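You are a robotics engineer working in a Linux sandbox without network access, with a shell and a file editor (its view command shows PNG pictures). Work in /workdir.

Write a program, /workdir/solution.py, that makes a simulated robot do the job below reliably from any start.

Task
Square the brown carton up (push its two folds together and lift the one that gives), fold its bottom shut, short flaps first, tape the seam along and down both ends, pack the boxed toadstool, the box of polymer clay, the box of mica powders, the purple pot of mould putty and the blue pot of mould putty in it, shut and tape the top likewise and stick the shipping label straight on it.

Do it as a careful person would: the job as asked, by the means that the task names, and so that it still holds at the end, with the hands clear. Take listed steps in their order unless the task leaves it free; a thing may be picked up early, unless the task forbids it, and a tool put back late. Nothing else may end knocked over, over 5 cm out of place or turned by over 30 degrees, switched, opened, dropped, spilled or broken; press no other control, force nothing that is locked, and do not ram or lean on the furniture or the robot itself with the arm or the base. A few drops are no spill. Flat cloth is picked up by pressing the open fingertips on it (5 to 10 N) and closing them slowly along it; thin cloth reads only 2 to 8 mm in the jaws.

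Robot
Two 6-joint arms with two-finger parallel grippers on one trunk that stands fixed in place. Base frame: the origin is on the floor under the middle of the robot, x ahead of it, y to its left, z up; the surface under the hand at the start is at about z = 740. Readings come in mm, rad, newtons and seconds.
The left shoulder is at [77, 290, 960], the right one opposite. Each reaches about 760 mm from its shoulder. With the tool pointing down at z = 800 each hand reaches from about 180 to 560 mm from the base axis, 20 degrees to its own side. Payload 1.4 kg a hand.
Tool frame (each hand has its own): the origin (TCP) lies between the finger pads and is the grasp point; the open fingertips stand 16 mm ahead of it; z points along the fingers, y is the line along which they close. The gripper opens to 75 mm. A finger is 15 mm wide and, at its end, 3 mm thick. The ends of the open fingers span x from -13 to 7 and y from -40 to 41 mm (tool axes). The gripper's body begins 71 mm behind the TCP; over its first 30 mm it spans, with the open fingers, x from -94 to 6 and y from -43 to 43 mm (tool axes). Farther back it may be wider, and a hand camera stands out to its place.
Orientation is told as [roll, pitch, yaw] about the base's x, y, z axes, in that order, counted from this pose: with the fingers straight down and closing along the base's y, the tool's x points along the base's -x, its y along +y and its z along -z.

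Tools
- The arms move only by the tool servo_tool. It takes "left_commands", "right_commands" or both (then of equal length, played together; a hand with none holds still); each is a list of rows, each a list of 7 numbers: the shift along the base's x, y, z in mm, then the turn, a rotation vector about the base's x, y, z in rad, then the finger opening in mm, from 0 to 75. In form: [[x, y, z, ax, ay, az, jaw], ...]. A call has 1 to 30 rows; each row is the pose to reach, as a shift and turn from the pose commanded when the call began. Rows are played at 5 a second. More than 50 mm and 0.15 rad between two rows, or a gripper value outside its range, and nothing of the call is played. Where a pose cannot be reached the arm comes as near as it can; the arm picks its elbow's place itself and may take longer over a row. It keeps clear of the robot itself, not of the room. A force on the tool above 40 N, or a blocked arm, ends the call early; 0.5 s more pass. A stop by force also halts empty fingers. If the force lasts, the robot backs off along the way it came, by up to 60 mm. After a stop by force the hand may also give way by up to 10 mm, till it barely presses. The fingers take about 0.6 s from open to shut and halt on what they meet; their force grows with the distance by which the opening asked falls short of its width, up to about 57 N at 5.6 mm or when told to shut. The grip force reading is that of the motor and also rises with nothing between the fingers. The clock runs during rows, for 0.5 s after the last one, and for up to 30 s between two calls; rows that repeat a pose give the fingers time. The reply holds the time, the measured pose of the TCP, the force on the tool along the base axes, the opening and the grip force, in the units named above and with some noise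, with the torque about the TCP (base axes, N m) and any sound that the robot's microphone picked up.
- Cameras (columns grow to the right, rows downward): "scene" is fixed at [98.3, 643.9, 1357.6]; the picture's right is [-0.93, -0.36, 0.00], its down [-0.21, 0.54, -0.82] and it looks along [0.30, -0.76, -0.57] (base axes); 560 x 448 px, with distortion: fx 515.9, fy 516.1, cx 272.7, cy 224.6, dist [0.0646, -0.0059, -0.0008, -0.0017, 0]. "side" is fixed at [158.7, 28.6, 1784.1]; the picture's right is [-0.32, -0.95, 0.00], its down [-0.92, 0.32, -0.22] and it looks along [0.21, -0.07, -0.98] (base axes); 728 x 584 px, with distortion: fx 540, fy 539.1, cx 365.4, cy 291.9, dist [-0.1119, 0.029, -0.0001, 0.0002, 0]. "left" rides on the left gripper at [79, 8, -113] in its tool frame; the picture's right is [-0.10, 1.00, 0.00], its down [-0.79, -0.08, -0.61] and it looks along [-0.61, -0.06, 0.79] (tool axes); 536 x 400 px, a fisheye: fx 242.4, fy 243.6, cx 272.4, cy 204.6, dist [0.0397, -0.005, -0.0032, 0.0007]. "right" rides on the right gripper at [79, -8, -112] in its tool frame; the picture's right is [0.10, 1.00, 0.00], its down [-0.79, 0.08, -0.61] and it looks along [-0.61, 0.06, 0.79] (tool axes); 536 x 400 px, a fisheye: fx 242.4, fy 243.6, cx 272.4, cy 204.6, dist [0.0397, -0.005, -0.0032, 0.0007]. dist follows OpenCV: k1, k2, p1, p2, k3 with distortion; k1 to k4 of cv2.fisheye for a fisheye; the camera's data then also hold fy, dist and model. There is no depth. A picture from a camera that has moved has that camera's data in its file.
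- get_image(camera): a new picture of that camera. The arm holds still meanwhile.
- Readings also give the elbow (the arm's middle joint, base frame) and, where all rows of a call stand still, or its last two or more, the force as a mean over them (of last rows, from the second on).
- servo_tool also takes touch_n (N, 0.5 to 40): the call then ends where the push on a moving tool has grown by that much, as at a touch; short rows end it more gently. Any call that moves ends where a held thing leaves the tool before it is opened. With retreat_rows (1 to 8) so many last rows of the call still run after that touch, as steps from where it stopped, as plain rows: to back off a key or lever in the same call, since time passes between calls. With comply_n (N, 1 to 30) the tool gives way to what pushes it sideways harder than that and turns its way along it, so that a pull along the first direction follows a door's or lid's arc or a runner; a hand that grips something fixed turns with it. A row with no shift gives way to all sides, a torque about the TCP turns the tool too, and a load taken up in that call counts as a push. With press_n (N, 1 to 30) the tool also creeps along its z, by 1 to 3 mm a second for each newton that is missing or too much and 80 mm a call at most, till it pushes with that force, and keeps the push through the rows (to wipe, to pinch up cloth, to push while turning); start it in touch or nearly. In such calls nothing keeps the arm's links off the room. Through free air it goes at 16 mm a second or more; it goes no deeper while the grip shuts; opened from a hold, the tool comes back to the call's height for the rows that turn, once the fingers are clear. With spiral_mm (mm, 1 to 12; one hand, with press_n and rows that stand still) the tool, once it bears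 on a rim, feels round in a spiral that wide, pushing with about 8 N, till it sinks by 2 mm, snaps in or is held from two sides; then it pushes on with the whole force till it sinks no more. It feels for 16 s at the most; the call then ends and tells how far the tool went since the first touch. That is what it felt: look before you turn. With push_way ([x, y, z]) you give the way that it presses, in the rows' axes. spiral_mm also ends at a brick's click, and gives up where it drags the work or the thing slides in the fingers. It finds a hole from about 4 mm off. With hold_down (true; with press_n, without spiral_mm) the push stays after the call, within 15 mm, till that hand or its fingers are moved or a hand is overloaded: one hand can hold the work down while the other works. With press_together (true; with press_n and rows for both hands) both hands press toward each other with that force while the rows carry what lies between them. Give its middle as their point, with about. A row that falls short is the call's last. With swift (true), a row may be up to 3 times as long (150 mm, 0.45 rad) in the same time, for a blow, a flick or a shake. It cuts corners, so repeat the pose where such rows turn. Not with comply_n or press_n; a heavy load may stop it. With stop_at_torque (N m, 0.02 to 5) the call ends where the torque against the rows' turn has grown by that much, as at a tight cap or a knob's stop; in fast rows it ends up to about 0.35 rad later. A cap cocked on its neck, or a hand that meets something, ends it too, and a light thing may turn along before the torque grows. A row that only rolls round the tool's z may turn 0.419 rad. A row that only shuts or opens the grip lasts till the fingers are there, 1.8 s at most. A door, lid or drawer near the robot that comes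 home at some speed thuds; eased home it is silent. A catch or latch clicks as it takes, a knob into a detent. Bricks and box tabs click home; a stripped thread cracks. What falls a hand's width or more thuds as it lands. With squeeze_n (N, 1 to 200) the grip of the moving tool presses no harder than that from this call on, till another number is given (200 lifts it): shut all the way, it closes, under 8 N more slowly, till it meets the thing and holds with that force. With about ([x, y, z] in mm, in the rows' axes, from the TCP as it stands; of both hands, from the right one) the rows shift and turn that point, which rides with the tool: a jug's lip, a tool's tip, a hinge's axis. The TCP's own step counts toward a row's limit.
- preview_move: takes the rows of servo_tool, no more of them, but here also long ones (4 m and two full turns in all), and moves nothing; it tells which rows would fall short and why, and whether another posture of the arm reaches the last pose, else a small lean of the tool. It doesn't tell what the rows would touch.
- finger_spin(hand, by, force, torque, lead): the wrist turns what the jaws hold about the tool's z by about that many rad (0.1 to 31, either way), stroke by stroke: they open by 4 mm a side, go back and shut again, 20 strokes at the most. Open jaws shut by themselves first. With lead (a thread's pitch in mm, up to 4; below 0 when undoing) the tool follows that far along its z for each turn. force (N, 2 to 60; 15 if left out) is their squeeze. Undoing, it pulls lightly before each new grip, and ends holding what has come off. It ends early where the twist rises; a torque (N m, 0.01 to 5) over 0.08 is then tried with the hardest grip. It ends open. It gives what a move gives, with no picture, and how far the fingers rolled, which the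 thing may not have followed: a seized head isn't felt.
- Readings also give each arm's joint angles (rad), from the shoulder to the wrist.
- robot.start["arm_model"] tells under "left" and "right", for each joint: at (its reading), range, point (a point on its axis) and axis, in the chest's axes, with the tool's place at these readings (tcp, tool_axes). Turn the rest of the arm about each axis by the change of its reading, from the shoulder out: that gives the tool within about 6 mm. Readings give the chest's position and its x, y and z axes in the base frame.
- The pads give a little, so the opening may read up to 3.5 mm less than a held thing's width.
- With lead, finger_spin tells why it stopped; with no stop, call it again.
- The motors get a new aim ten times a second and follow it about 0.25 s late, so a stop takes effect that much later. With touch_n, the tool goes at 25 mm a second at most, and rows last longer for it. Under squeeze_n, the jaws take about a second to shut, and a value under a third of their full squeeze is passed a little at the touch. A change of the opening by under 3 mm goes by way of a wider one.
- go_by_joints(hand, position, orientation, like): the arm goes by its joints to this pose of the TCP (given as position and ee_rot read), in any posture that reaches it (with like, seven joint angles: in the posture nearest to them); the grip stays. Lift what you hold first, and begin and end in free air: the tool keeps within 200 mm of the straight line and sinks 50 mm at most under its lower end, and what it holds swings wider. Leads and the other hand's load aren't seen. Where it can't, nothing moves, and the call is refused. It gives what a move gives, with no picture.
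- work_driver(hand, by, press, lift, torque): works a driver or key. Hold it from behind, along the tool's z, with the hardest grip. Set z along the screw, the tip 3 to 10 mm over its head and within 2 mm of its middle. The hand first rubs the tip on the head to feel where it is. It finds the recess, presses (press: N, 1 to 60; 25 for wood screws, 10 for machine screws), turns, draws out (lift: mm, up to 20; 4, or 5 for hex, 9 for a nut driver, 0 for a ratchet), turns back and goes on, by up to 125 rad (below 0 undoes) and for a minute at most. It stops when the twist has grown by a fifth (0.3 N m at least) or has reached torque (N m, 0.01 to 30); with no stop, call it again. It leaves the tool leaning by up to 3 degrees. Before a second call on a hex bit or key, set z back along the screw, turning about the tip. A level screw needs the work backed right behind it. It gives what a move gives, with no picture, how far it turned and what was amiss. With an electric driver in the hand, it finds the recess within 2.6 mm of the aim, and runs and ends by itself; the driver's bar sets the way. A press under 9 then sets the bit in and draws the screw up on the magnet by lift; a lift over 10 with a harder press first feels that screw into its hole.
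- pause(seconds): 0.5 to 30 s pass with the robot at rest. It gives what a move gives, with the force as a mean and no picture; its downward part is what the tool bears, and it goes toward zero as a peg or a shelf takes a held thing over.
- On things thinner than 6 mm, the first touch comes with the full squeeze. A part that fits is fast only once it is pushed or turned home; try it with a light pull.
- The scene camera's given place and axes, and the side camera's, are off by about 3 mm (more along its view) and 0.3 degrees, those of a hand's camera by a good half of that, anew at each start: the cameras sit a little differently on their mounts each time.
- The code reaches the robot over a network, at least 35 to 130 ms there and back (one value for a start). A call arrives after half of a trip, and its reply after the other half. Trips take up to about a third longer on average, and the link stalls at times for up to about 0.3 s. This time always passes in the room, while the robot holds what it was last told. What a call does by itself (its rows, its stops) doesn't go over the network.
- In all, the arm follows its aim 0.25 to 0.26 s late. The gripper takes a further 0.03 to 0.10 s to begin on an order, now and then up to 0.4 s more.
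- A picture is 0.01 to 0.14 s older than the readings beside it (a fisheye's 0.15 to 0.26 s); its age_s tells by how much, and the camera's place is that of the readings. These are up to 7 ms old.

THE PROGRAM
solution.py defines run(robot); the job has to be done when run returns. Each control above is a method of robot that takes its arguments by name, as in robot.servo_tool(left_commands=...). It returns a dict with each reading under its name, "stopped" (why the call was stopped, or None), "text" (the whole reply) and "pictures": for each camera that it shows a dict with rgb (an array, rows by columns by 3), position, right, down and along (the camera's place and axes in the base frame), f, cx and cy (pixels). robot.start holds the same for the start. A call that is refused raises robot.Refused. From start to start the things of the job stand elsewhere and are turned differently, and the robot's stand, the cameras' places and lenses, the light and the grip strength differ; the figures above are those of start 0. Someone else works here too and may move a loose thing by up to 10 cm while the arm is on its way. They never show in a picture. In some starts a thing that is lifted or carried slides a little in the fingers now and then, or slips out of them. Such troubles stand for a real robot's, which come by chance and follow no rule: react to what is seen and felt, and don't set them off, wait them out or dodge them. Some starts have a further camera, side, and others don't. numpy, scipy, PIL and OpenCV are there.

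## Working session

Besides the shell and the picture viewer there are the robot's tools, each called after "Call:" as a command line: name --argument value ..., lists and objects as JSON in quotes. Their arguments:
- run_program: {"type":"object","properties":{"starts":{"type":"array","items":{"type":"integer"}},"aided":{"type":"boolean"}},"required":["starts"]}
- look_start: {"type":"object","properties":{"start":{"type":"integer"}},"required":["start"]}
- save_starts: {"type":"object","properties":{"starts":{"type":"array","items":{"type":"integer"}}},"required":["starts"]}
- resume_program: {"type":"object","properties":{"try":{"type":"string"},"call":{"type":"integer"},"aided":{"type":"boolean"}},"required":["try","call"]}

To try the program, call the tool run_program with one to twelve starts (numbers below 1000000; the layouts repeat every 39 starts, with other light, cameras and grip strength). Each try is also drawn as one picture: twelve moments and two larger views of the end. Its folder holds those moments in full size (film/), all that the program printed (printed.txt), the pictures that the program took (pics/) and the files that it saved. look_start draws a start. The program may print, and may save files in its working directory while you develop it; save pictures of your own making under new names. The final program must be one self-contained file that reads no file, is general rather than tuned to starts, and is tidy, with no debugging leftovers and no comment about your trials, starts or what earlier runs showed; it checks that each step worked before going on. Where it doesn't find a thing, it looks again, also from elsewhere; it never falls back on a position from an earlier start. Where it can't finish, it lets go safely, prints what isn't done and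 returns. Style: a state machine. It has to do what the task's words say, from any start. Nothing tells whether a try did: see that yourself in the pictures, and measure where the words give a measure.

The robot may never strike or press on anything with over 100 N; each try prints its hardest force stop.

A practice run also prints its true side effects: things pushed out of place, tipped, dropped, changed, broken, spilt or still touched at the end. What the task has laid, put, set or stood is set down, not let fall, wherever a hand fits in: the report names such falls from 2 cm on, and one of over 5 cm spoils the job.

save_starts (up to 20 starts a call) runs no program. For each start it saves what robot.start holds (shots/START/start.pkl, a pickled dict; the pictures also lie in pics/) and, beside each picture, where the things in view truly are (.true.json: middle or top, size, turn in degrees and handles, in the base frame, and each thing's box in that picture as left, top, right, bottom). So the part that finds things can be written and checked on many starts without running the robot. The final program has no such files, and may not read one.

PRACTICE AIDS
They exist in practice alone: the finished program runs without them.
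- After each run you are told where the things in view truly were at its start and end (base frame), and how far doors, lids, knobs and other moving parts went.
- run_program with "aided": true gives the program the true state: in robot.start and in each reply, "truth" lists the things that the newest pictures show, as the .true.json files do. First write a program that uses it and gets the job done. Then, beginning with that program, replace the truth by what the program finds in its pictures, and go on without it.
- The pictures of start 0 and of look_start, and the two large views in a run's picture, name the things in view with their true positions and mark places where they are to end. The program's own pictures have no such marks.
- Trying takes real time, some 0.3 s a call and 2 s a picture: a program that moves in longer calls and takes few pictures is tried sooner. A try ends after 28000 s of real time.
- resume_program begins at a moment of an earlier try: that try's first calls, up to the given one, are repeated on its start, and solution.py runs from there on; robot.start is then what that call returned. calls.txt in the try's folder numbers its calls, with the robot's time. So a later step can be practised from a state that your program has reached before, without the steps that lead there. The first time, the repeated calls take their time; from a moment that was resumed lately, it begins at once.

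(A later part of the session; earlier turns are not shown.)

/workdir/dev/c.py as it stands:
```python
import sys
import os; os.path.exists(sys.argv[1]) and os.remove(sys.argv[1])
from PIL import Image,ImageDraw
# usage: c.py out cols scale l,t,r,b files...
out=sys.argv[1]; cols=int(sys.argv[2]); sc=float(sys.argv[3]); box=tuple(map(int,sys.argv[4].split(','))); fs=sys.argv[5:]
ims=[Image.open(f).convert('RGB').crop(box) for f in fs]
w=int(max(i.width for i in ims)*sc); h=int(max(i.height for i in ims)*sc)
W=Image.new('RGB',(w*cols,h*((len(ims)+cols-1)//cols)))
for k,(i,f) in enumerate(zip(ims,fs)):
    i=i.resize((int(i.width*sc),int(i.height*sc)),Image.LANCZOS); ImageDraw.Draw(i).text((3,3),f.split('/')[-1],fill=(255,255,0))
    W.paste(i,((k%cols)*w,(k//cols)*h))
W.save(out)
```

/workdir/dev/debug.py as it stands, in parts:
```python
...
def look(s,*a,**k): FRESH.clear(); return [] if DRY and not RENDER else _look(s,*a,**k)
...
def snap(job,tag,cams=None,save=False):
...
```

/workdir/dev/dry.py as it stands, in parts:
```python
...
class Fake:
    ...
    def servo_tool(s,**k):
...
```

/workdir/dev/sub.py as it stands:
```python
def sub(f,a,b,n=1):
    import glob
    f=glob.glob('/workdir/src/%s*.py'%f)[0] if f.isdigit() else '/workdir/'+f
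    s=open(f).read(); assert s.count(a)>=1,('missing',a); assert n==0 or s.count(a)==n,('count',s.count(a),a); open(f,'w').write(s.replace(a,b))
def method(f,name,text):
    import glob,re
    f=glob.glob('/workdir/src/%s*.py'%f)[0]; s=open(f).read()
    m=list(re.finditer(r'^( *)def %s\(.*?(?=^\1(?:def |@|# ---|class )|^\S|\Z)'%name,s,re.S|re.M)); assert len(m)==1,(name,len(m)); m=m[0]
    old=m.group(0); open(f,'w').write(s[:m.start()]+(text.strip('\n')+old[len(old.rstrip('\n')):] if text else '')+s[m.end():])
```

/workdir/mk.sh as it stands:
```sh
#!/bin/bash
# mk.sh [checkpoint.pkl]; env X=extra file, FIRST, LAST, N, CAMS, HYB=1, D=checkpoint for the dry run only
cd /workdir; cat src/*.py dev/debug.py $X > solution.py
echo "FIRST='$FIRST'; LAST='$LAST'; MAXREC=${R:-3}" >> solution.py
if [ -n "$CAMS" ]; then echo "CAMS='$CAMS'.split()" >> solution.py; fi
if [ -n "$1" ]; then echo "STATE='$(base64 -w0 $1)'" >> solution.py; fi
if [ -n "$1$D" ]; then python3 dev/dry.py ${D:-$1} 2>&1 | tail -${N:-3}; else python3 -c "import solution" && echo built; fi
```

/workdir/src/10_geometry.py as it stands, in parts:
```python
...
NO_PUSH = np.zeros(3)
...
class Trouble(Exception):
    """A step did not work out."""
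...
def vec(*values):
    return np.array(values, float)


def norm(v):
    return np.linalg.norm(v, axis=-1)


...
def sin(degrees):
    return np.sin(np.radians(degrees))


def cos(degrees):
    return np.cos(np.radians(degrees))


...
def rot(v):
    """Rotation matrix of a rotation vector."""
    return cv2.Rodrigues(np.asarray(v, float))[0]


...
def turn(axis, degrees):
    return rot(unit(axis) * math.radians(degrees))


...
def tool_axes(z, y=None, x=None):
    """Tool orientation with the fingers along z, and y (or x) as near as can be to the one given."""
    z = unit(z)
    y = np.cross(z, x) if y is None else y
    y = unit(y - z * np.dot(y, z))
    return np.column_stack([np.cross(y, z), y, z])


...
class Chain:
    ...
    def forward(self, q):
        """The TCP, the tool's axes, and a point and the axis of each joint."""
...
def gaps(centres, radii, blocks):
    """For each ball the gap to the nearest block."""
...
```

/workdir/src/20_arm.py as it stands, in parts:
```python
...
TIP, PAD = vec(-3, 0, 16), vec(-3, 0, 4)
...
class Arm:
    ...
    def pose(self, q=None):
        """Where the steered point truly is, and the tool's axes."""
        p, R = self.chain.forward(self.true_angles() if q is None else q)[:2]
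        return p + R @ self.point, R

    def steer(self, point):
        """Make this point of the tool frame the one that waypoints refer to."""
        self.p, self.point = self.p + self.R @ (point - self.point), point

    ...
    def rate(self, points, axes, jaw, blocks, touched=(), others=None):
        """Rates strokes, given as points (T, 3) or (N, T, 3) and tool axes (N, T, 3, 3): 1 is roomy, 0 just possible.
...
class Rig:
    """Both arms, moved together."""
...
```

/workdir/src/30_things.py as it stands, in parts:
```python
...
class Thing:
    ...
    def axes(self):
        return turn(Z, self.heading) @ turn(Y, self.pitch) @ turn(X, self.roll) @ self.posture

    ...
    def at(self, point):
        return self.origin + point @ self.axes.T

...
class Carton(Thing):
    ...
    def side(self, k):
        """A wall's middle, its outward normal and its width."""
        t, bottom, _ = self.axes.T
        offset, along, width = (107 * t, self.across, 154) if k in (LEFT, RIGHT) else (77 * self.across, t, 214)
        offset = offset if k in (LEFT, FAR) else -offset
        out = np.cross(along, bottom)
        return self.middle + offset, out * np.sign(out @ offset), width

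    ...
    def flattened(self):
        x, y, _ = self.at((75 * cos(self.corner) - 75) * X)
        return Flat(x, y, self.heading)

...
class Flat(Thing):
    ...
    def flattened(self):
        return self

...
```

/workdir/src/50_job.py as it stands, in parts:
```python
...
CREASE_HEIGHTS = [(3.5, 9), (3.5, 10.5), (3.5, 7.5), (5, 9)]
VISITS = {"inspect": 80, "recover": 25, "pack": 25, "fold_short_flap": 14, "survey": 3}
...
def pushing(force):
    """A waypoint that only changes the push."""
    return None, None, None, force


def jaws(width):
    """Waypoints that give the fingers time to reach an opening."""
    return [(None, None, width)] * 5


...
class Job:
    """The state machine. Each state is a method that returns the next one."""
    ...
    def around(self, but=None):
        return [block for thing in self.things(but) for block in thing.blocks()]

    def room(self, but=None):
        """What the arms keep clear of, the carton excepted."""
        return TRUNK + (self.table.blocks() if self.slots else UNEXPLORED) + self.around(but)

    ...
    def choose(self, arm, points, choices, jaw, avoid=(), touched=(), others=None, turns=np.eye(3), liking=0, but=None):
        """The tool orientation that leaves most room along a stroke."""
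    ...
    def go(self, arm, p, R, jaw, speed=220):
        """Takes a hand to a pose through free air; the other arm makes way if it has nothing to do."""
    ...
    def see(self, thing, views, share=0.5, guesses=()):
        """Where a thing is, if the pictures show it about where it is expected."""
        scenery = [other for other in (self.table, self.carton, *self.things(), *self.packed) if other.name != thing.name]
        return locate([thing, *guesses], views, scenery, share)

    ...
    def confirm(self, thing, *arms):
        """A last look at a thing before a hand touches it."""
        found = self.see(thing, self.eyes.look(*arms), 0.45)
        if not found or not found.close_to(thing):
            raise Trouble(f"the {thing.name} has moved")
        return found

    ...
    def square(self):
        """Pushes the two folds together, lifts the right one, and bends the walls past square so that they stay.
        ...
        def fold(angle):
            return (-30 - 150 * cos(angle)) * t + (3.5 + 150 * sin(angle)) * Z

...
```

```bash
cd /workdir && cp -r src old/src_v6 && cat > /tmp/e1.py <<'EOF'
import sys; sys.path.insert(0,'/workdir/dev')
from sub import sub, method
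sub('20','''arm.sent, arm.astray = arm.read_pose, "commanded pose is now the measured" not in reply["text"]''','''arm.sent, arm.astray = arm.read_pose, True''')
sub('20','''        self.robot, self.heard = robot, ""''','''        self.robot, self.heard, self.squeeze = robot, "", FULL_SQUEEZE''')
sub('20','''self.robot.servo_tool(**{''','''self.robot.servo_tool(squeeze_n=self.squeeze, **{''')
sub('20','''TIP, PAD = vec(-3, 0, 16), vec(-3, 0, 4)
''','''TIP, PAD = vec(-3, 0, 16), vec(-3, 0, 4)
FULL_SQUEEZE = 200
''')
sub('20','''    def carry(self, thing, point, axes):''','''    def splay(self, R, height):
        """Steers the lower fingertip of a hand that leans outward; gives the opening that sets the other so much higher."""
        jaw = max(0, height / abs(R[2, 1]) - 6)
        self.steer(vec(5 if R[2, 0] < -0.02 else -3, -self.sign * (jaw / 2 + 3), 16))
        return jaw

    def carry(self, thing, point, axes):''')
sub('20','''            return norm(legs * weights).sum(-1) + 60 * lack.max(-1) + 10 * lack.sum(-1), lack.max(-1)
''','''            wrist = self.chain.forward(q)[2][..., 4, :] - self.base
            overhead = np.maximum(np.maximum(150 - norm(wrist[..., :2]), wrist[..., 2] - 370), 0)
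            return norm(legs * weights).sum(-1) + 60 * lack.max(-1) + (10 * lack + 5 * overhead).sum(-1), lack.max(-1)
''')
sub('30','''    PARTS = ()
    name = ""
''','''    PARTS = ()
    name, squeeze = "", FULL_SQUEEZE
''')
sub('30','''    size: tuple = ()
''','''    size: tuple = ()
    squeeze: float = FULL_SQUEEZE
''')
sub('30','size=(72, 52, 42))','size=(72, 52, 42), squeeze=20)')
sub('50','''        self.rig.move({arm: [(thing.at(point), thing.axes @ axes), ()] + jaws(0)}, speed=55)
''','''        self.rig.squeeze = thing.squeeze
        self.rig.move({arm: [(thing.at(point), thing.axes @ axes), ()] + 2 * jaws(0)}, speed=55)
''')
sub('50','''        if not self.parked:
            return self.park_gun
''','''        self.rig.squeeze = FULL_SQUEEZE
        if not self.parked:
            return self.park_gun
''')
sub('50','self.see(thing, views, 0.65)','self.see(thing, views, 0.58)')
sub('50','self.eyes.look(*arms), 0.45)','self.eyes.look(*arms), 0.35)')
method('50','square','''    def square(self):
        """Raises the right fold while the left hand stops the other, and bends the walls past square so that they stay.

        The right hand straddles the fold: one finger pushes the wall, the other keeps the carton from sliding."""
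        carton, left, right, move = self.carton, self.left, self.right, self.rig.move
        flat, corner = carton.flattened(), carton.corner
        t = flat.axes[:, 0]
        n = np.cross(t, Z)
        far_edge = flat.origin + 127 * n + 10 * Z + np.outer(range(-40, 181, 20), t)
        shift = max((-45 * t + away * n for away in np.linspace(np.clip(375 - flat.x, 0, 70), 0, 8)),
                    key=lambda shift: min(12, gaps(far_edge + shift, 0, self.around()).min()))
        stop = 187 * t + 3.5 * Z
        strokes = {left: np.array([stop + 6 * Z, stop + shift + 15 * Z]),
                   right: np.array([flat.fold(corner) + 11 * Z - 8 * t, flat.fold(60), flat.fold(90) + shift, flat.fold(135) + shift])}
        leans = np.mgrid[20:36:5, 0:41:5].reshape(2, -1).T
        choices = {arm: np.array([turn(t, -back) @ tool_axes(-arm.sign * t * sin(out) - Z * cos(out),
                                                             x=-0.25 * arm.sign * t * (back > 0) - n) for out, back in leans])
                   for arm in strokes}
        c = max((flat.origin + aside * n for aside in (0, -18, 18, -35, 35)), key=lambda c: min(
            0.4, *[arm.rate(c + strokes[arm], choices[arm][:, None], 0, self.room()).max() for arm in strokes]))
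        for arm, height in zip(strokes, CREASE_HEIGHTS[(self.visits["square"] - 1) % len(CREASE_HEIGHTS)]):
            R = self.choose(arm, c + strokes[arm], choices[arm], 0, liking=(leans[:, 0] - leans[:, 1]) / 100)
            self.go(arm, c + strokes[arm][0] + 50 * Z, R, arm.splay(R, height))
        c = c + self.confirm(carton, left, right).flattened().origin - flat.origin
        move({left: [(c + stop + 8 * Z,)]})
        move({left: [(c + stop - 2 * Z, None, None, -6 * Z)]}, speed=15)
        if corner < 14:
            corner = self.lift_fold(flat, c, max(2, corner))
            c = c + 7 * t

        def astride(angle, moved=NO_PUSH, effort=1):
            down = np.interp(angle, (60, 75, 88, 110, 135), (0, 1, 7, 5, 3))
            ahead = (0.015 * angle + (down + 0.5) * cos(angle)) / sin(angle)
            return (c + moved + flat.fold(angle) - 13 * Z + np.interp(angle, (60, 135), (3, -21)) * t, None, None,
                    effort * (ahead * t - down * Z))

        first = astride(corner - 2, -12 * t)[0]
        move({right: [(first + 45 * Z, None, right.splay(right.R, 19)), (first,)]}, speed=60)
        snap(self, "astride")  # DEBUG
        move({left: [pushing(-6 * Z - 2 * t)], right: [astride(a) for a in np.linspace(corner, 75, 6)]}, speed=50)
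        snap(self, "raised")  # DEBUG
        move({left: [(c + stop + 15 * Z, None, None, -2 * t), (c + stop + shift + 15 * Z, None, None, -3 * t), pushing(-t)],
              right: [(), astride(75, shift), astride(88, shift)]}, speed=40)
        snap(self, "shifted")  # DEBUG
        move({left: [(left.p + 30 * t + 25 * Z, None, None, NO_PUSH), (left.p + 45 * t + 70 * Z,), (left.p + 130 * t + 150 * Z,)],
              right: [astride(96, shift)]})
        move({right: [astride(a, shift) for a in range(103, 136, 8)]}, speed=60)
        snap(self, "over")  # DEBUG
        move({right: [astride(a, shift, 0) for a in range(125, 84, -10)] + [astride(72, shift + 45 * Z, 0)]}, speed=60)
        self.carton = replace(flat, x=flat.x + shift[0], y=flat.y + shift[1]).opened(78)
        return self.inspect

    def lift_fold(self, flat, c, begin):
        """Pushes the two folds together and lifts the right one; gives the angle at which the walls then stay.

        The carton only gives if each fold is pushed at the height of its crease. So one finger of each hand stands on
        the table, and the jaws are opened till the tip of the other one is at that height."""
        left, right, move = self.left, self.right, self.rig.move
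        t, first, on_table = flat.axes[:, 0], c + flat.fold(begin), begin < 6
        move({right: [(first - 8 * t + 8 * Z,)]})
        move({left: [(), pushing(-6 * Z - 2 * t), pushing(-6 * Z - 3 * t), pushing(-6 * Z - 4 * t)],
              right: [(first + along * t, None, None, (ahead * t - down * Z) * on_table)
                      for along, ahead, down in ((-8, 0, 2), (0, 2, 2), (4, 4.5, 2.5), (7, 8, 3.5))]}, speed=6)
        snap(self, "push")  # DEBUG
        pivot = c + right.pose()[0] - first
        steps = [(a, force) for a, force in ((10, 8), (12, 22), (14, 22), (22, 13), (35, 7), (50, 5), (63, 4), (77, 3)) if a > begin]
        for part in (steps[:-2], steps[-2:]):
            move({left: [pushing(-6 * Z - 0.85 * force * t) for _, force in part],
                  right: [(pivot + flat.fold(a), None, None, force * t - a / 30 * Z) for a, force in part]}, speed=40)
            snap(self, "up")  # DEBUG
            if (right.p - right.pose()[0]) @ t > 20:
                move({left: [pushing(-3 * Z)], right: [(first - 25 * t + 5 * Z, None, None, NO_PUSH)]}, speed=40)
                raise Trouble("the fold does not give")
        move({left: [pushing(-6 * Z)], right: [(pivot + flat.fold(a), None, None, NO_PUSH) for a in (65, 50)]
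              + [(pivot + flat.fold(45) - 70 * t,)]}, speed=70)
        return 26
''')
sub('30','''    def opened(self, corner):''','''    def fold(self, corner):
        """From its middle to its right fold, when that is raised."""
        return self.axes @ vec(-30 - 150 * cos(corner), 0, 3.5 + 150 * sin(corner))

    def opened(self, corner):''')
EOF
python3 /tmp/e1.py && cat >> dev/debug.py <<'EOF'
Rig.squeeze=200
EOF
LAST=stand_up ./mk.sh runs/069_start1/ck_104.pkl
```

```text
CK 125 stand_up t=56
Not done: shutting and taping the bottom, packing the box of polymer clay, packing the boxed toadstool, packing the box of mica powders, packing the purple pot of mould putty, packing the blue pot of mould putty, shutting and taping the top, sticking the label on, putting the tape gun back
time 56 cpu 0
```

Call:
resume_program --try "069_start1" --call 104 --aided true

```text
start 1: the program ran to its end; ended at 424 s after 162 calls; force stops 0; side effects: none; picture: runs/070_start1/film.png
truly, at the start (base frame, mm): brown carton middle [505.0, 35.0, 742.0], turned -90.0 degrees; boxed toadstool middle [611.0, 346.0, 761.0], turned 155.0 degrees; brown carton inside top [460.0, 35.0, 818.0], turned -90.0 degrees; box of polymer clay middle [553.0, 222.0, 757.0], turned -32.0 degrees; box of mica powders middle [638.0, 186.0, 756.0], turned -100.0 degrees; pot of mould putty middle [460.0, 227.0, 761.0], turned 107.0 degrees; pot of mould putty middle [417.0, 336.0, 761.0], turned 16.0 degrees; shipping label middle [675.0, -285.0, 815.0], turned -90.0 degrees; brown carton left bottom flap middle [420.0, 65.0, 748.0], turned to 0.0 degrees (shut 90.0, open 0.0); red tape gun middle [469.0, -378.0, 769.0], turned 6.0 degrees; brown carton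 front bottom flap middle [416.0, 35.0, 742.0], turned to 0.0 degrees (shut 90.0, open 0.0); brown carton left wall middle [505.0, 65.0, 748.0], turned to 2.0 degrees (shut 90.0, open 0.0); brown carton left top flap middle [590.0, 65.0, 748.0], turned to 0.0 degrees (shut 90.0, open 0.0); brown carton right bottom flap middle [420.0, -145.0, 744.0], turned to -0.0 degrees (shut 90.0, open 0.0); brown carton front top flap middle [594.0, 35.0, 742.0], turned to 0.0 degrees (shut 90.0, open 0.0); brown carton back bottom flap middle [416.0, -115.0, 751.0], turned to 0.0 degrees (shut 90.0, open 0.0)
truly, at the end (base frame, mm): brown carton middle [499.0, 116.0, 765.0], turned -86.0 degrees; boxed toadstool middle [611.0, 346.0, 761.0], turned 155.0 degrees; brown carton inside top [456.0, 96.0, 840.0], turned -86.0 degrees; box of polymer clay middle [553.0, 222.0, 757.0], turned -32.0 degrees; box of mica powders middle [639.0, 191.0, 756.0], turned -100.0 degrees; pot of mould putty middle [460.0, 227.0, 761.0], turned 107.0 degrees; pot of mould putty middle [417.0, 336.0, 761.0], turned 16.0 degrees; shipping label middle [675.0, -285.0, 815.0], turned -90.0 degrees; brown carton left top flap middle [582.0, 151.0, 806.0], turned to 0.1 degrees (shut 90.0, open 0.0); brown carton left wall middle [497.0, 145.0, 806.0], turned to 23.0 degrees (shut 90.0, open 0.0); brown carton left bottom flap middle [412.0, 138.0, 806.0], turned to 0.1 degrees (shut 90.0, open 0.0); brown carton front top flap middle [588.0, 123.0, 766.0], turned to 1.3 degrees (shut 90.0, open 0.0); brown carton back wall middle [510.0, -32.0, 795.0], turned to 157.0 degrees (shut 90.0, open 0.0); brown carton back top flap middle [599.0, -25.0, 795.0], turned to 0.0 degrees (shut 90.0, open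 0.0); brown carton back bottom flap middle [422.0, -38.0, 795.0], turned to 0.1 degrees (shut 90.0, open 0.0); brown carton front bottom flap middle [411.0, 110.0, 766.0], turned to 0.6 degrees (shut 90.0, open 0.0)
truly, parts that move: brown carton left bottom flap turns from 90 (shut) to 0 (open) degrees: 0 at the start, 0 to 0.1 on the way, 0.1 at the end; brown carton front bottom flap turns from 90 (shut) to 0 (open) degrees: 0 at the start, 0 to 0.6 on the way, 0.6 at the end; brown carton left wall turns from 90 (shut) to 0 (open) degrees: 2 at the start, 2 to 79.7 on the way, 23 at the end; brown carton left top flap turns from 90 (shut) to 0 (open) degrees: 0 at the start, 0 to 0.1 on the way, 0.1 at the end; brown carton right bottom flap turns from 90 (shut) to 0 (open) degrees: -0 at the start, -0 to -0 on the way, -0 at the end; brown carton front top flap turns from 90 (shut) to 0 (open) degrees: 0 at the start, 0 to 1.3 on the way, 1.3 at the end; brown carton back bottom flap turns from 90 (shut) to 0 (open) degrees: 0 at the start, 0 to 0.1 on the way, 0.1 at the end; brown carton back wall turns from 90 (shut) to 0 (open) degrees: 178 at the start, 100.3 to 178 on the way, 157 at the end
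```

```bash
cd /workdir && cut -c1-200 runs/070*/log.txt; LAST=stand_up ./mk.sh runs/069_start0/ck_104.pkl | cut -c1-100
```

```text
4 confirm carton (506,-37,90) guess (0,-1,0,0) err (0,-1,0,0) 295/331/0% 
5 push  (506,45,742|89,0) l(-2,1,2)w0 r(-4,8,-1)w8 
6 up lw=51 (506,45,742|90,0) l(-2,2,2)w0 r(2,1,2)w8 
7 up lw=80 (506,44,743|90,1) l(-1,2,2)w0 r(1,2,3)w8 
8 astride lw=26 (506,45,742|90,0) l(-1,3,1)w0 r(0,0,0)w26 
9 raised lw=66 (506,44,748|90,3) l(-1,3,2)w0 r(-4,-2,-6)w26 
10 shifted lw=73 (506,5,752|89,3) l(0,2,-6)w0 r(-1,-14,-19)w26 MOVED powders 4
11 over lw=23 (499,116,765|94,13) l(-1,1,-5)w0 r(-3,-10,-14)w26 
12 find carton - guess - err NONE 73/326/16% 
13 find carton - guess - err NONE 72/325/16% 64/274/0% 147/314/0% 89/264/11% 49/245/11% 
14 find carton - guess - err NONE 71/339/16% 
15 find carton - guess - err NONE 72/339/16% 89/290/0% 154/331/0% 85/297/8% 46/249/7% 
16 find carton - guess - err NONE 84/343/16% 
17 find carton - guess - err NONE 82/342/16% 129/308/0% 165/326/0% 71/315/12% 60/321/11% 
18 find carton - guess - err NONE 76/340/16% 
19 find carton - guess - err NONE 75/340/16% 84/287/0% 149/333/0% 91/301/8% 46/248/7% 
inspect: the carton is not to be seen
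TROUBLE [('inspect', 1437), ('find', 1423)] 
20 trouble lw=23 (499,116,765|94,13) l(0,0,0)w75 r(0,0,-2)w74 
CK 164 recover t=263
21 find carton - guess - err NONE 74/325/16% 
22 find carton - guess - err NONE 74/326/16% 66/274/0% 148/320/0% 89/267/11% 44/245/11% 
23 find carton - guess - err NONE 78/338/16% 
24 find carton - guess - err NONE 75/339/16% 80/285/0% 147/335/0% 89/305/8% 46/251/7% 
25 find carton - guess - err NONE 80/340/16% 
26 find carton - guess - err NONE 80/340/16% 130/307/0% 163/326/0% 67/312/12% 58/319/11% 
27 find carton - guess - err NONE 78/340/16% 
28 find carton - guess - err NONE 77/340/16% 91/288/0% 155/327/0% 84/306/7% 45/245/7% 
recover: the carton is not to be seen
TROUBLE [('recover', 1256), ('find', 1423)] 
29 trouble lw=23 (499,116,765|94,13) l(0,0,-2)w75 r(0,1,-1)w74 
CK 198 recover t=314
30 find carton - guess - err NONE 79/326/16% 
31 find carton - guess - err NONE 79/326/16% 66/274/0% 142/316/0% 91/263/11% 40/241/10% 
32 find carton - guess - err NONE 77/338/16% 
33 find carton - guess - err NONE 76/338/16% 89/289/0% 152/326/0% 88/302/7% 43/245/7% 
34 find carton - guess - err NONE 83/340/16% 
35 find carton - guess - err NONE 83/340/16% 132/307/0% 162/315/0% 66/316/11% 58/321/11% 
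36 find carton - guess - err NONE 76/340/16% 
37 find carton - guess - err NONE 74/339/16% 87/286/0% 143/332/0% 89/303/7% 41/239/7% 
recover: the carton is not to be seen
TROUBLE [('recover', 1256), ('find', 1423)] 
38 trouble lw=23 (499,116,765|94,13) l(0,0,0)w75 r(0,0,-1)w74 
CK 232 recover t=366
39 find carton - guess - err NONE 77/325/16% 
40 find carton - guess - err NONE 77/325/16% 62/278/0% 146/317/0% 90/265/11% 42/245/11% 
41 find carton - guess - err NONE 77/339/16% 
42 find carton - guess - err NONE 77/339/16% 81/286/0% 152/323/0% 87/299/8% 45/247/7% 
43 find carton - guess - err NONE 84/343/16% 
44 find carton - guess - err NONE 86/342/16% 127/309/0% 164/327/0% 68/313/12% 61/325/10% 
45 find carton - guess - err NONE 75/340/16% 
46 find carton - guess - err NONE 74/340/16% 84/288/0% 157/326/0% 90/300/8% 38/242/7% 
recover: the carton is not to be seen
TROUBLE [('recover', 1256), ('find', 1423)] 
47 trouble lw=23 (499,116,765|94,13) l(0,1,0)w75 r(0,1,-1)w74 
CK 266 recover t=418
Not done: shutting and taping the bottom, packing the box of polymer clay, packing the boxed toadstool, packing the box of mica powders, packing the purple pot of mould putty, packing the blue pot of 
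CK 125 stand_up t=58
Not done: shutting and taping the bottom, packing the box of polymer clay, packing the boxed toadsto
time 58 cpu 0
```

Call:
resume_program --try "069_start0" --call 104 --aided true

```text
start 0: the program ran to its end; ended at 491 s after 188 calls; force stops 0; side effects: none; picture: runs/071_start0/film.png
truly, at the start (base frame, mm): brown carton middle [304.0, -113.0, 742.0], turned -85.0 degrees; boxed toadstool middle [444.0, 34.0, 761.0], turned -29.0 degrees; brown carton inside top [260.0, -116.0, 818.0], turned -85.0 degrees; box of polymer clay middle [561.0, 48.0, 757.0], turned -9.0 degrees; box of mica powders middle [473.0, 170.0, 756.0], turned 106.0 degrees; pot of mould putty middle [385.0, 164.0, 761.0], turned 79.0 degrees; pot of mould putty middle [298.0, 50.0, 761.0], turned 152.0 degrees; shipping label middle [606.0, -346.0, 815.0], turned -109.0 degrees; brown carton back wall middle [316.0, -262.0, 751.0], turned to 178.0 degrees (shut 90.0, open 0.0); brown carton back top flap middle [405.0, -255.0, 751.0], turned to 0.0 degrees (shut 90.0, open 0.0); brown carton front top flap middle [393.0, -106.0, 742.0], turned to 0.0 degrees (shut 90.0, open 0.0); brown carton left wall middle [302.0, -83.0, 748.0], turned to 2.0 degrees (shut 90.0, open 0.0); brown carton back bottom flap middle [228.0, -269.0, 751.0], turned to 0.0 degrees (shut 90.0, open 0.0); brown carton left top flap middle [386.0, -76.0, 748.0], turned to 0.0 degrees (shut 90.0, open 0.0); brown carton front bottom flap middle [216.0, -120.0, 742.0], turned to 0.0 degrees (shut 90.0, open 0.0); brown carton left bottom flap middle [217.0, -90.0, 748.0], turned to 0.0 degrees (shut 90.0, open 0.0)
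truly, at the end (base frame, mm): brown carton middle [337.0, 23.0, 774.0], turned -74.0 degrees; boxed toadstool middle [433.0, 125.0, 761.0], turned -42.0 degrees; brown carton inside top [301.0, -11.0, 847.0], turned -74.0 degrees; box of polymer clay middle [561.0, 48.0, 757.0], turned -9.0 degrees; box of mica powders middle [474.0, 171.0, 756.0], turned 106.0 degrees; pot of mould putty middle [384.0, 169.0, 761.0], turned 78.0 degrees; pot of mould putty middle [254.0, 144.0, 761.0], turned 149.0 degrees; shipping label middle [606.0, -346.0, 815.0], turned -109.0 degrees; brown carton left top flap middle [412.0, 70.0, 816.0], turned to 0.1 degrees (shut 90.0, open 0.0); brown carton front top flap middle [423.0, 47.0, 774.0], turned to 1.3 degrees (shut 90.0, open 0.0); brown carton left wall middle [330.0, 47.0, 816.0], turned to 23.1 degrees (shut 90.0, open 0.0); brown carton back wall middle [378.0, -122.0, 791.0], turned to 156.9 degrees (shut 90.0, open 0.0); brown carton back top flap middle [464.0, -97.0, 791.0], turned to 0.1 degrees (shut 90.0, open 0.0); brown carton back bottom flap middle [293.0, -146.0, 791.0], turned to 0.0 degrees (shut 90.0, open 0.0); brown carton left bottom flap middle [249.0, 24.0, 816.0], turned to 0.0 degrees (shut 90.0, open 0.0); brown carton right top flap middle [467.0, -122.0, 749.0], turned to 0.5 degrees (shut 90.0, open 0.0)
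truly, parts that move: brown carton back wall turns from 90 (shut) to 0 (open) degrees: 178 at the start, 101.3 to 178 on the way, 156.9 at the end; brown carton back top flap turns from 90 (shut) to 0 (open) degrees: 0 at the start, 0 to 0.1 on the way, 0.1 at the end; brown carton front top flap turns from 90 (shut) to 0 (open) degrees: 0 at the start, 0 to 1.3 on the way, 1.3 at the end; brown carton left wall turns from 90 (shut) to 0 (open) degrees: 2 at the start, 2 to 78.7 on the way, 23.1 at the end; brown carton back bottom flap turns from 90 (shut) to 0 (open) degrees: 0 at the start, 0 to 0 on the way, 0 at the end; brown carton left top flap turns from 90 (shut) to 0 (open) degrees: 0 at the start, 0 to 0.2 on the way, 0.1 at the end; brown carton front bottom flap turns from 90 (shut) to 0 (open) degrees: 0 at the start, 0 to 1.2 on the way, 1.2 at the end; brown carton left bottom flap turns from 90 (shut) to 0 (open) degrees: 0 at the start, 0 to 0 on the way, 0 at the end
```

```bash
cd /workdir && cut -c1-200 runs/071*/log.txt
```

```text
4 confirm carton (306,-188,94) guess (0,0,0,0) err (0,0,0,0) 205/241/0% 
5 push  (302,-101,742|95,0) l(-2,1,2)w4 r(-2,5,-1)w9 MOVED putty2 7
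6 up lw=51 (301,-102,742|94,0) l(-1,2,2)w4 r(-3,1,1)w9 
7 up lw=79 (301,-103,743|94,1) l(-1,2,2)w4 r(-2,0,1)w9 
8 astride lw=26 (302,-103,742|95,0) l(-1,2,1)w5 r(1,-1,0)w27 
9 raised lw=67 (304,-104,749|96,4) l(-2,2,1)w4 r(0,-2,-4)w27 
10 shifted lw=72 (376,-133,751|96,4) l(-2,6,-4)w5 r(2,-12,-21)w27 
11 over lw=42 (336,27,766|104,11) l(-1,0,-1)w5 r(0,-12,-12)w27 MOVED putty 5
12 find carton - guess - err NONE 67/352/28% 
13 find carton - guess - err NONE 71/354/28% 123/267/3% 186/351/2% 57/266/12% 43/225/9% 
14 find carton - guess - err NONE 82/334/26% 
15 find carton - guess - err NONE 83/334/26% 135/281/3% 75/249/4% 56/226/9% 43/199/7% 
16 find carton - guess - err NONE 37/330/44% 
17 find carton r0(350,-43,107)c6[0,0,-2,0] guess (23,-126,-12,72,0,0,2,0) err - 39/306/42% 81/211/4% 192/327/3% 75/227/10% 66/204/12% 
18 find carton - guess - err NONE 159/343/4% 
19 find carton - guess - err NONE 159/344/4% 93/255/4% 141/332/4% 40/253/12% 38/207/6% 
inspect: the carton is not to be seen
TROUBLE [('inspect', 1437), ('find', 1423)] 
20 trouble lw=23 (337,23,774|106,18) l(-1,0,1)w75 r(0,-3,-1)w75 
CK 169 recover t=276
21 find carton - guess - err NONE 70/353/29% 
22 find carton - guess - err NONE 72/354/29% 119/263/3% 185/352/2% 62/263/12% 39/223/10% 
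23 find carton - guess - err NONE 78/333/26% 
24 find carton - guess - err NONE 78/333/26% 139/279/3% 79/250/4% 51/223/8% 46/195/6% 
25 find carton - guess - err NONE 36/327/43% 
26 find carton r0(350,-43,107)c6[0,0,-2,0] guess (24,-126,-12,72,0,0,2,0) err - 37/328/43% 75/211/4% 193/322/3% 73/233/9% 62/201/13% 
27 find carton - guess - err NONE 140/321/4% 
28 find carton - guess - err NONE 140/322/4% 94/253/5% 140/322/4% 50/218/8% 42/204/6% 
recover: the carton is not to be seen
TROUBLE [('recover', 1256), ('find', 1423)] 
29 trouble lw=23 (337,23,774|106,18) l(0,0,-1)w75 r(0,-2,3)w75 
CK 210 recover t=343
30 find carton - guess - err NONE 87/378/29% 
31 find carton - guess - err NONE 75/356/28% 122/267/3% 185/347/2% 68/250/14% 40/221/10% 
32 find carton - guess - err NONE 79/331/26% 
33 find carton - guess - err NONE 79/331/26% 144/281/3% 83/252/4% 48/222/9% 45/199/7% 
34 find carton - guess - err NONE 42/308/41% 
35 find carton r0(351,-42,106)c6[0,0,-2,0] guess (23,-126,-12,72,0,0,2,0) err - 38/328/44% 80/212/4% 191/326/3% 64/268/16% 69/207/13% 
36 find carton - guess - err NONE 140/322/4% 
37 find carton - guess - err NONE 140/322/4% 88/254/5% 140/324/4% 50/228/9% 40/203/6% 
recover: the carton is not to be seen
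TROUBLE [('recover', 1256), ('find', 1423)] 
38 trouble lw=23 (337,23,774|106,18) l(1,0,2)w75 r(-4,-2,2)w75 
CK 251 recover t=413
39 find carton - guess - err NONE 72/352/28% 
40 find carton - guess - err NONE 64/354/28% 121/265/3% 180/352/2% 60/266/12% 42/222/10% 
41 find carton - guess - err NONE 81/332/26% 
42 find carton - guess - err NONE 71/326/26% 136/281/3% 75/247/4% 45/225/10% 47/194/7% 
43 find carton - guess - err NONE 36/329/44% 
44 find carton r0(351,-42,106)c6[0,0,-2,0] guess (23,-126,-12,72,0,0,2,0) err - 38/326/43% 81/210/4% 192/332/2% 73/234/9% 62/205/12% 
45 find carton - guess - err NONE 138/322/4% 
46 find carton - guess - err NONE 138/321/4% 96/252/5% 138/321/4% 58/216/8% 43/206/6% 
recover: the carton is not to be seen
TROUBLE [('recover', 1256), ('find', 1423)] 
47 trouble lw=23 (337,23,774|106,18) l(-1,-1,1)w75 r(1,0,1)w75 
CK 292 recover t=484
Not done: shutting and taping the bottom, packing the box of polymer clay, packing the boxed toadstool, packing the box of mica powders, packing the purple pot of mould putty, packing the blue pot of 
```

```bash
cd /workdir && python3 dev/c.py /tmp/m.png 4 2 130,110,370,310 runs/070_start1/s007*scene.png runs/070_start1/s008*scene.png runs/070_start1/s009*scene.png runs/070_start1/s010*scene.png
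```

```text
(no output)
```

View /tmp/m.png

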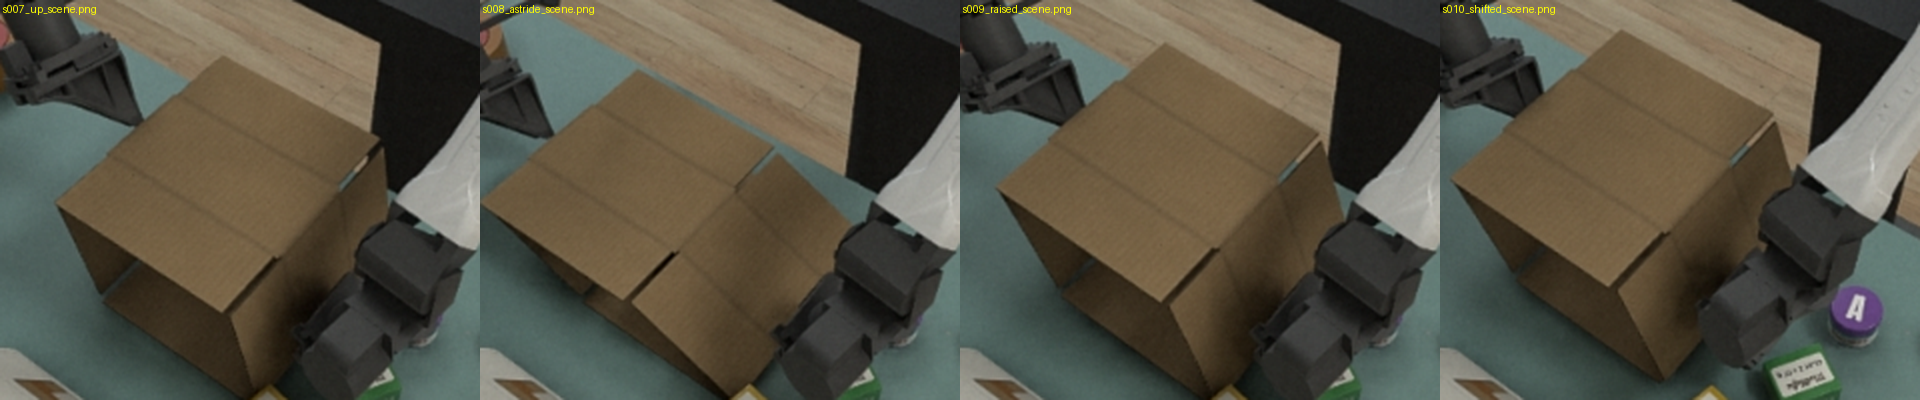

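```bash
cd /workdir && cat > /tmp/e1.py <<'EOF'
import sys; sys.path.insert(0,'/workdir/dev')
from sub import sub, method
method('20','splay','''    def steer_upper_tip(self, R, jaw):
        """Steers the fingertip that is foremost when the hand leans out to its own side."""
        self.steer(vec(5 if R[2, 0] < -0.02 else -3, -self.sign * (jaw / 2 + 3), 16))
''')
sub('50','''            self.go(arm, c + strokes[arm][0] + 50 * Z, R, arm.splay(R, height))
''','''            jaw = max(0, height / abs(R[2, 1]) - 6)
            arm.steer_upper_tip(R, jaw)
            self.go(arm, c + strokes[arm][0] + 50 * Z, R, jaw)
''')
sub('50','flat.fold(angle) - 13 * Z + np.interp(angle, (60, 135), (3, -21)) * t','flat.fold(angle) + 5 * Z + np.interp(angle, (60, 135), (38, 12)) * t')
sub('50','''        move({right: [(first + 45 * Z, None, right.splay(right.R, 19)), (first,)]}, speed=60)
''','''        right.steer_upper_tip(right.R, 36)
        move({right: [(first + 45 * Z, None, 36), (first,)]}, speed=60)
''')
EOF
python3 /tmp/e1.py && R=1 LAST=stand_up N=1 ./mk.sh runs/069_start0/ck_104.pkl
```

```text
time 58 cpu 1
```

Call:
resume_program --try "069_start0" --call 104 --aided true

```text
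start 0: the program ran to its end; ended at 585 s after 240 calls; force stops 0; side effects: pk putty a on the floor; pk putty b on the floor; pk cast on the floor; pk mica on the floor; picture: runs/072_start0/film.png
truly, at the start (base frame, mm): brown carton middle [304.0, -113.0, 742.0], turned -85.0 degrees; boxed toadstool middle [444.0, 34.0, 761.0], turned -29.0 degrees; brown carton inside top [260.0, -116.0, 818.0], turned -85.0 degrees; box of polymer clay middle [561.0, 48.0, 757.0], turned -9.0 degrees; box of mica powders middle [473.0, 170.0, 756.0], turned 106.0 degrees; pot of mould putty middle [385.0, 164.0, 761.0], turned 79.0 degrees; pot of mould putty middle [298.0, 50.0, 761.0], turned 152.0 degrees; shipping label middle [606.0, -346.0, 815.0], turned -109.0 degrees; brown carton back wall middle [316.0, -262.0, 751.0], turned to 178.0 degrees (shut 90.0, open 0.0); brown carton back top flap middle [405.0, -255.0, 751.0], turned to 0.0 degrees (shut 90.0, open 0.0); brown carton front top flap middle [393.0, -106.0, 742.0], turned to 0.0 degrees (shut 90.0, open 0.0); brown carton left wall middle [302.0, -83.0, 748.0], turned to 2.0 degrees (shut 90.0, open 0.0); brown carton back bottom flap middle [228.0, -269.0, 751.0], turned to 0.0 degrees (shut 90.0, open 0.0); brown carton left top flap middle [386.0, -76.0, 748.0], turned to 0.0 degrees (shut 90.0, open 0.0); brown carton front bottom flap middle [216.0, -120.0, 742.0], turned to 0.0 degrees (shut 90.0, open 0.0); brown carton left bottom flap middle [217.0, -90.0, 748.0], turned to 0.0 degrees (shut 90.0, open 0.0)
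truly, at the end (base frame, mm): brown carton middle [448.0, 649.0, 59.0], turned 169.0 degrees; boxed toadstool middle [335.0, 451.0, 36.0], turned -53.0 degrees; brown carton inside top [440.0, 605.0, -17.0], turned 169.0 degrees; box of polymer clay middle [561.0, 48.0, 757.0], turned -9.0 degrees; shipping label middle [606.0, -346.0, 815.0], turned -109.0 degrees; leaflet middle [739.0, -6.0, 873.0], turned -91.0 degrees
truly, parts that move: brown carton back wall turns from 90 (shut) to 0 (open) degrees: 178 at the start, 91.8 to 178 on the way, 92.1 at the end; brown carton back top flap turns from 90 (shut) to 0 (open) degrees: 0 at the start, 0 to 0.1 on the way, 0.1 at the end; brown carton front top flap turns from 90 (shut) to 0 (open) degrees: 0 at the start, 0 to 1 on the way, 0.9 at the end; brown carton left wall turns from 90 (shut) to 0 (open) degrees: 2 at the start, 2 to 88.2 on the way, 87.9 at the end; brown carton back bottom flap turns from 90 (shut) to 0 (open) degrees: 0 at the start, 0 to 0 on the way, 0 at the end; brown carton left top flap turns from 90 (shut) to 0 (open) degrees: 0 at the start, -0.9 to 0.8 on the way, -0.9 at the end; brown carton front bottom flap turns from 90 (shut) to 0 (open) degrees: 0 at the start, 0 to 0.5 on the way, 0.5 at the end; brown carton left bottom flap turns from 90 (shut) to 0 (open) degrees: 0 at the start, 0 to 0.8 on the way, 0.2 at the end
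```

```bash
cd /workdir && cut -c1-160 runs/072*/log.txt | head -12
```

```text
4 confirm carton (306,-188,94) guess (0,0,0,0) err (0,0,0,0) 199/244/0% 
5 push  (302,-101,742|94,0) l(-2,2,1)w4 r(-3,5,-1)w8 MOVED putty2 6
6 up lw=51 (301,-102,742|94,0) l(-2,2,2)w4 r(-3,0,0)w9 
7 up lw=79 (301,-103,743|94,1) l(-1,1,2)w4 r(-2,0,1)w9 
8 astride lw=25 (302,-102,742|94,0) l(0,2,1)w5 r(0,0,1)w36 
9 raised lw=71 (302,-103,744|95,1) l(-1,2,1)w4 r(2,-5,-2)w37 
10 shifted lw=79 (373,-131,747|95,3) l(-1,7,-7)w4 r(1,-11,-5)w38 MOVED putty2 5
11 over lw=39 (366,42,742|93,0) l(-2,0,-1)w5 r(0,-11,-13)w36 MOVED putty 31
12 find carton r0(366,-26,92)c29[0,0,0,0] guess (7,-142,2,49,0,0,0,0) err NONE 60/330/36% 
13 find carton r0(366,-26,92)c29[0,0,0,0] guess (7,-142,2,49,0,0,0,0) err (-1,5,0,0,0,0,-2,0) 60/330/36% 95/274/5% 247/300/0% 84/256/7% 67/229/5% 
14 find carton r0(366,-26,92)c29[0,0,0,0] guess (-1,5,0,0,0,0,-2,0) err (-1,5,0,0,0,0,-4,0) 222/273/0% 
CK 149 square t=241
```

```bash
cd /workdir && cat > /tmp/e1.py <<'EOF'
import sys; sys.path.insert(0,'/workdir/dev')
from sub import sub, method
sub('50','np.interp(angle, (60, 75, 88, 110, 135), (0, 1, 7, 5, 3))','np.interp(angle, (40, 75, 102, 106, 135), (0, 1.5, 1.5, 6, 3))')
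sub('50','''        move({left: [(c + stop + 15 * Z, None, None, -2 * t), (c + stop + shift + 15 * Z, None, None, -3 * t), pushing(-t)],
              right: [(), astride(75, shift), astride(88, shift)]}, speed=40)
        snap(self, "shifted")  # DEBUG
        move({left: [(left.p + 30 * t + 25 * Z, None, None, NO_PUSH), (left.p + 45 * t + 70 * Z,), (left.p + 130 * t + 150 * Z,)],
              right: [astride(96, shift)]})
        move({right: [astride(a, shift) for a in range(103, 136, 8)]}, speed=60)
''','''        leaning = rot((math.asin(-left.R[:, 2] @ t) - math.radians(42)) * n) @ left.R
        move({left: [(c + stop + 10 * Z, None, None, -2 * t), (c + stop + shift + 10 * Z,), (None, leaning)],
              right: [(), *[astride(a, shift) for a in (80, 90, 102, 106)]]}, speed=40)
        snap(self, "shifted")  # DEBUG
        move({left: [(left.p + 22 * t + 15 * Z, None, None, NO_PUSH), (left.p + 45 * t + 60 * Z,), (left.p + 130 * t + 130 * Z,)]})
        snap(self, "left")  # DEBUG
        move({right: [astride(a, shift) for a in range(111, 136, 8)]}, speed=60)
''')
sub('50','np.interp(angle, (60, 135), (38, 12))','np.interp(angle, (60, 135), (40, 14))')
EOF
python3 /tmp/e1.py && cat > /tmp/x.py <<'EOF'
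VISITS['square']=1
Job.give_up=lambda s:None
EOF
X=/tmp/x.py R=1 LAST=stand_up N=1 ./mk.sh runs/069_start0/ck_104.pkl
```

```text
time 58 cpu 1
```

Call:
resume_program --try "069_start0" --call 104 --aided true

```text
start 0: the program ran to its end; ended at 233 s after 39 calls; force stops 0; side effects: none; picture: runs/073_start0/film.png
truly, at the start (base frame, mm): brown carton middle [304.0, -113.0, 742.0], turned -85.0 degrees; boxed toadstool middle [444.0, 34.0, 761.0], turned -29.0 degrees; brown carton inside top [260.0, -116.0, 818.0], turned -85.0 degrees; box of polymer clay middle [561.0, 48.0, 757.0], turned -9.0 degrees; box of mica powders middle [473.0, 170.0, 756.0], turned 106.0 degrees; pot of mould putty middle [385.0, 164.0, 761.0], turned 79.0 degrees; pot of mould putty middle [298.0, 50.0, 761.0], turned 152.0 degrees; shipping label middle [606.0, -346.0, 815.0], turned -109.0 degrees; brown carton back wall middle [316.0, -262.0, 751.0], turned to 178.0 degrees (shut 90.0, open 0.0); brown carton back top flap middle [405.0, -255.0, 751.0], turned to 0.0 degrees (shut 90.0, open 0.0); brown carton front top flap middle [393.0, -106.0, 742.0], turned to 0.0 degrees (shut 90.0, open 0.0); brown carton left wall middle [302.0, -83.0, 748.0], turned to 2.0 degrees (shut 90.0, open 0.0); brown carton back bottom flap middle [228.0, -269.0, 751.0], turned to 0.0 degrees (shut 90.0, open 0.0); brown carton left top flap middle [386.0, -76.0, 748.0], turned to 0.0 degrees (shut 90.0, open 0.0); brown carton front bottom flap middle [216.0, -120.0, 742.0], turned to 0.0 degrees (shut 90.0, open 0.0); brown carton left bottom flap middle [217.0, -90.0, 748.0], turned to 0.0 degrees (shut 90.0, open 0.0)
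truly, at the end (base frame, mm): brown carton middle [374.0, -139.0, 742.0], turned -85.0 degrees; boxed toadstool middle [486.0, 37.0, 761.0], turned -12.0 degrees; box of polymer clay middle [561.0, 48.0, 757.0], turned -9.0 degrees; box of mica powders middle [473.0, 170.0, 756.0], turned 106.0 degrees; pot of mould putty middle [385.0, 164.0, 761.0], turned 79.0 degrees; pot of mould putty middle [288.0, 56.0, 761.0], turned 153.0 degrees; shipping label middle [606.0, -346.0, 815.0], turned -109.0 degrees; brown carton right bottom flap middle [299.0, -271.0, 816.0], turned to -0.0 degrees (shut 90.0, open 0.0); brown carton right wall middle [384.0, -265.0, 816.0], turned to 75.2 degrees (shut 90.0, open 0.0); brown carton back bottom flap middle [288.0, -184.0, 890.0], turned to 0.0 degrees (shut 90.0, open 0.0); brown carton back wall middle [377.0, -177.0, 890.0], turned to 104.8 degrees (shut 90.0, open 0.0); brown carton right top flap middle [468.0, -258.0, 816.0], turned to -0.0 degrees (shut 90.0, open 0.0); brown carton left wall middle [367.0, -52.0, 817.0], turned to 75.2 degrees (shut 90.0, open 0.0); brown carton back top flap middle [465.0, -170.0, 891.0], turned to -0.1 degrees (shut 90.0, open 0.0); brown carton left top flap middle [451.0, -46.0, 816.0], turned to 1.3 degrees (shut 90.0, open 0.0); brown carton left bottom flap middle [282.0, -58.0, 817.0], turned to 0.0 degrees (shut 90.0, open 0.0)
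truly, parts that move: brown carton back wall turns from 90 (shut) to 0 (open) degrees: 178 at the start, 45 to 178 on the way, 104.8 at the end; brown carton back top flap turns from 90 (shut) to 0 (open) degrees: 0 at the start, -0.1 to 0 on the way, -0.1 at the end; brown carton front top flap turns from 90 (shut) to 0 (open) degrees: 0 at the start, 0 to 1.3 on the way, 1.1 at the end; brown carton left wall turns from 90 (shut) to 0 (open) degrees: 2 at the start, 2 to 135 on the way, 75.2 at the end; brown carton back bottom flap turns from 90 (shut) to 0 (open) degrees: 0 at the start, 0 to 0 on the way, 0 at the end; brown carton left top flap turns from 90 (shut) to 0 (open) degrees: 0 at the start, 0 to 2.5 on the way, 1.3 at the end; brown carton front bottom flap turns from 90 (shut) to 0 (open) degrees: 0 at the start, 0 to 0 on the way, 0 at the end; brown carton left bottom flap turns from 90 (shut) to 0 (open) degrees: 0 at the start, 0 to 0 on the way, 0 at the end
```

```bash
cd /workdir && cut -c1-160 runs/073*/log.txt | head -12
```

```text
4 confirm carton (306,-188,94) guess (0,0,0,0) err (0,0,0,0) 199/242/0% 
5 push  (301,-101,742|95,0) l(-3,2,1)w4 r(-3,6,-1)w8 MOVED putty2 8
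6 up lw=52 (301,-102,742|94,0) l(-2,2,2)w4 r(-2,1,2)w9 
7 up lw=80 (301,-103,743|94,1) l(-2,2,2)w4 r(-2,1,1)w9 
8 astride lw=24 (301,-102,742|95,0) l(-2,2,1)w5 r(0,0,0)w36 
9 raised lw=72 (302,-103,744|95,1) l(-2,2,2)w4 r(3,-5,-2)w37 
10 shifted lw=110 (373,-139,752|94,6) l(0,-3,7)w4 r(-2,-1,1)w36 MOVED toadstool 40+MOVED putty2 3
11 left lw=104 (373,-140,742|94,0) l(-2,0,0)w5 r(-2,-1,-1)w36 
12 over lw=135 (373,-141,742|94,0) l(-2,0,0)w5 r(-1,-1,-1)w36 MOVED toadstool 9
13 find carton r0(372,-160,94)c75[0,0,0,0] guess (1,-9,0,3,0,0,0,0) err (-1,1,0,1,0,0,-2,0) 248/325/0% 
CK 143 stand_up t=232
Not done: shutting and taping the bottom, packing the box of polymer clay, packing the boxed toadstool, packing the box of mica powders, packing the purple pot 
```

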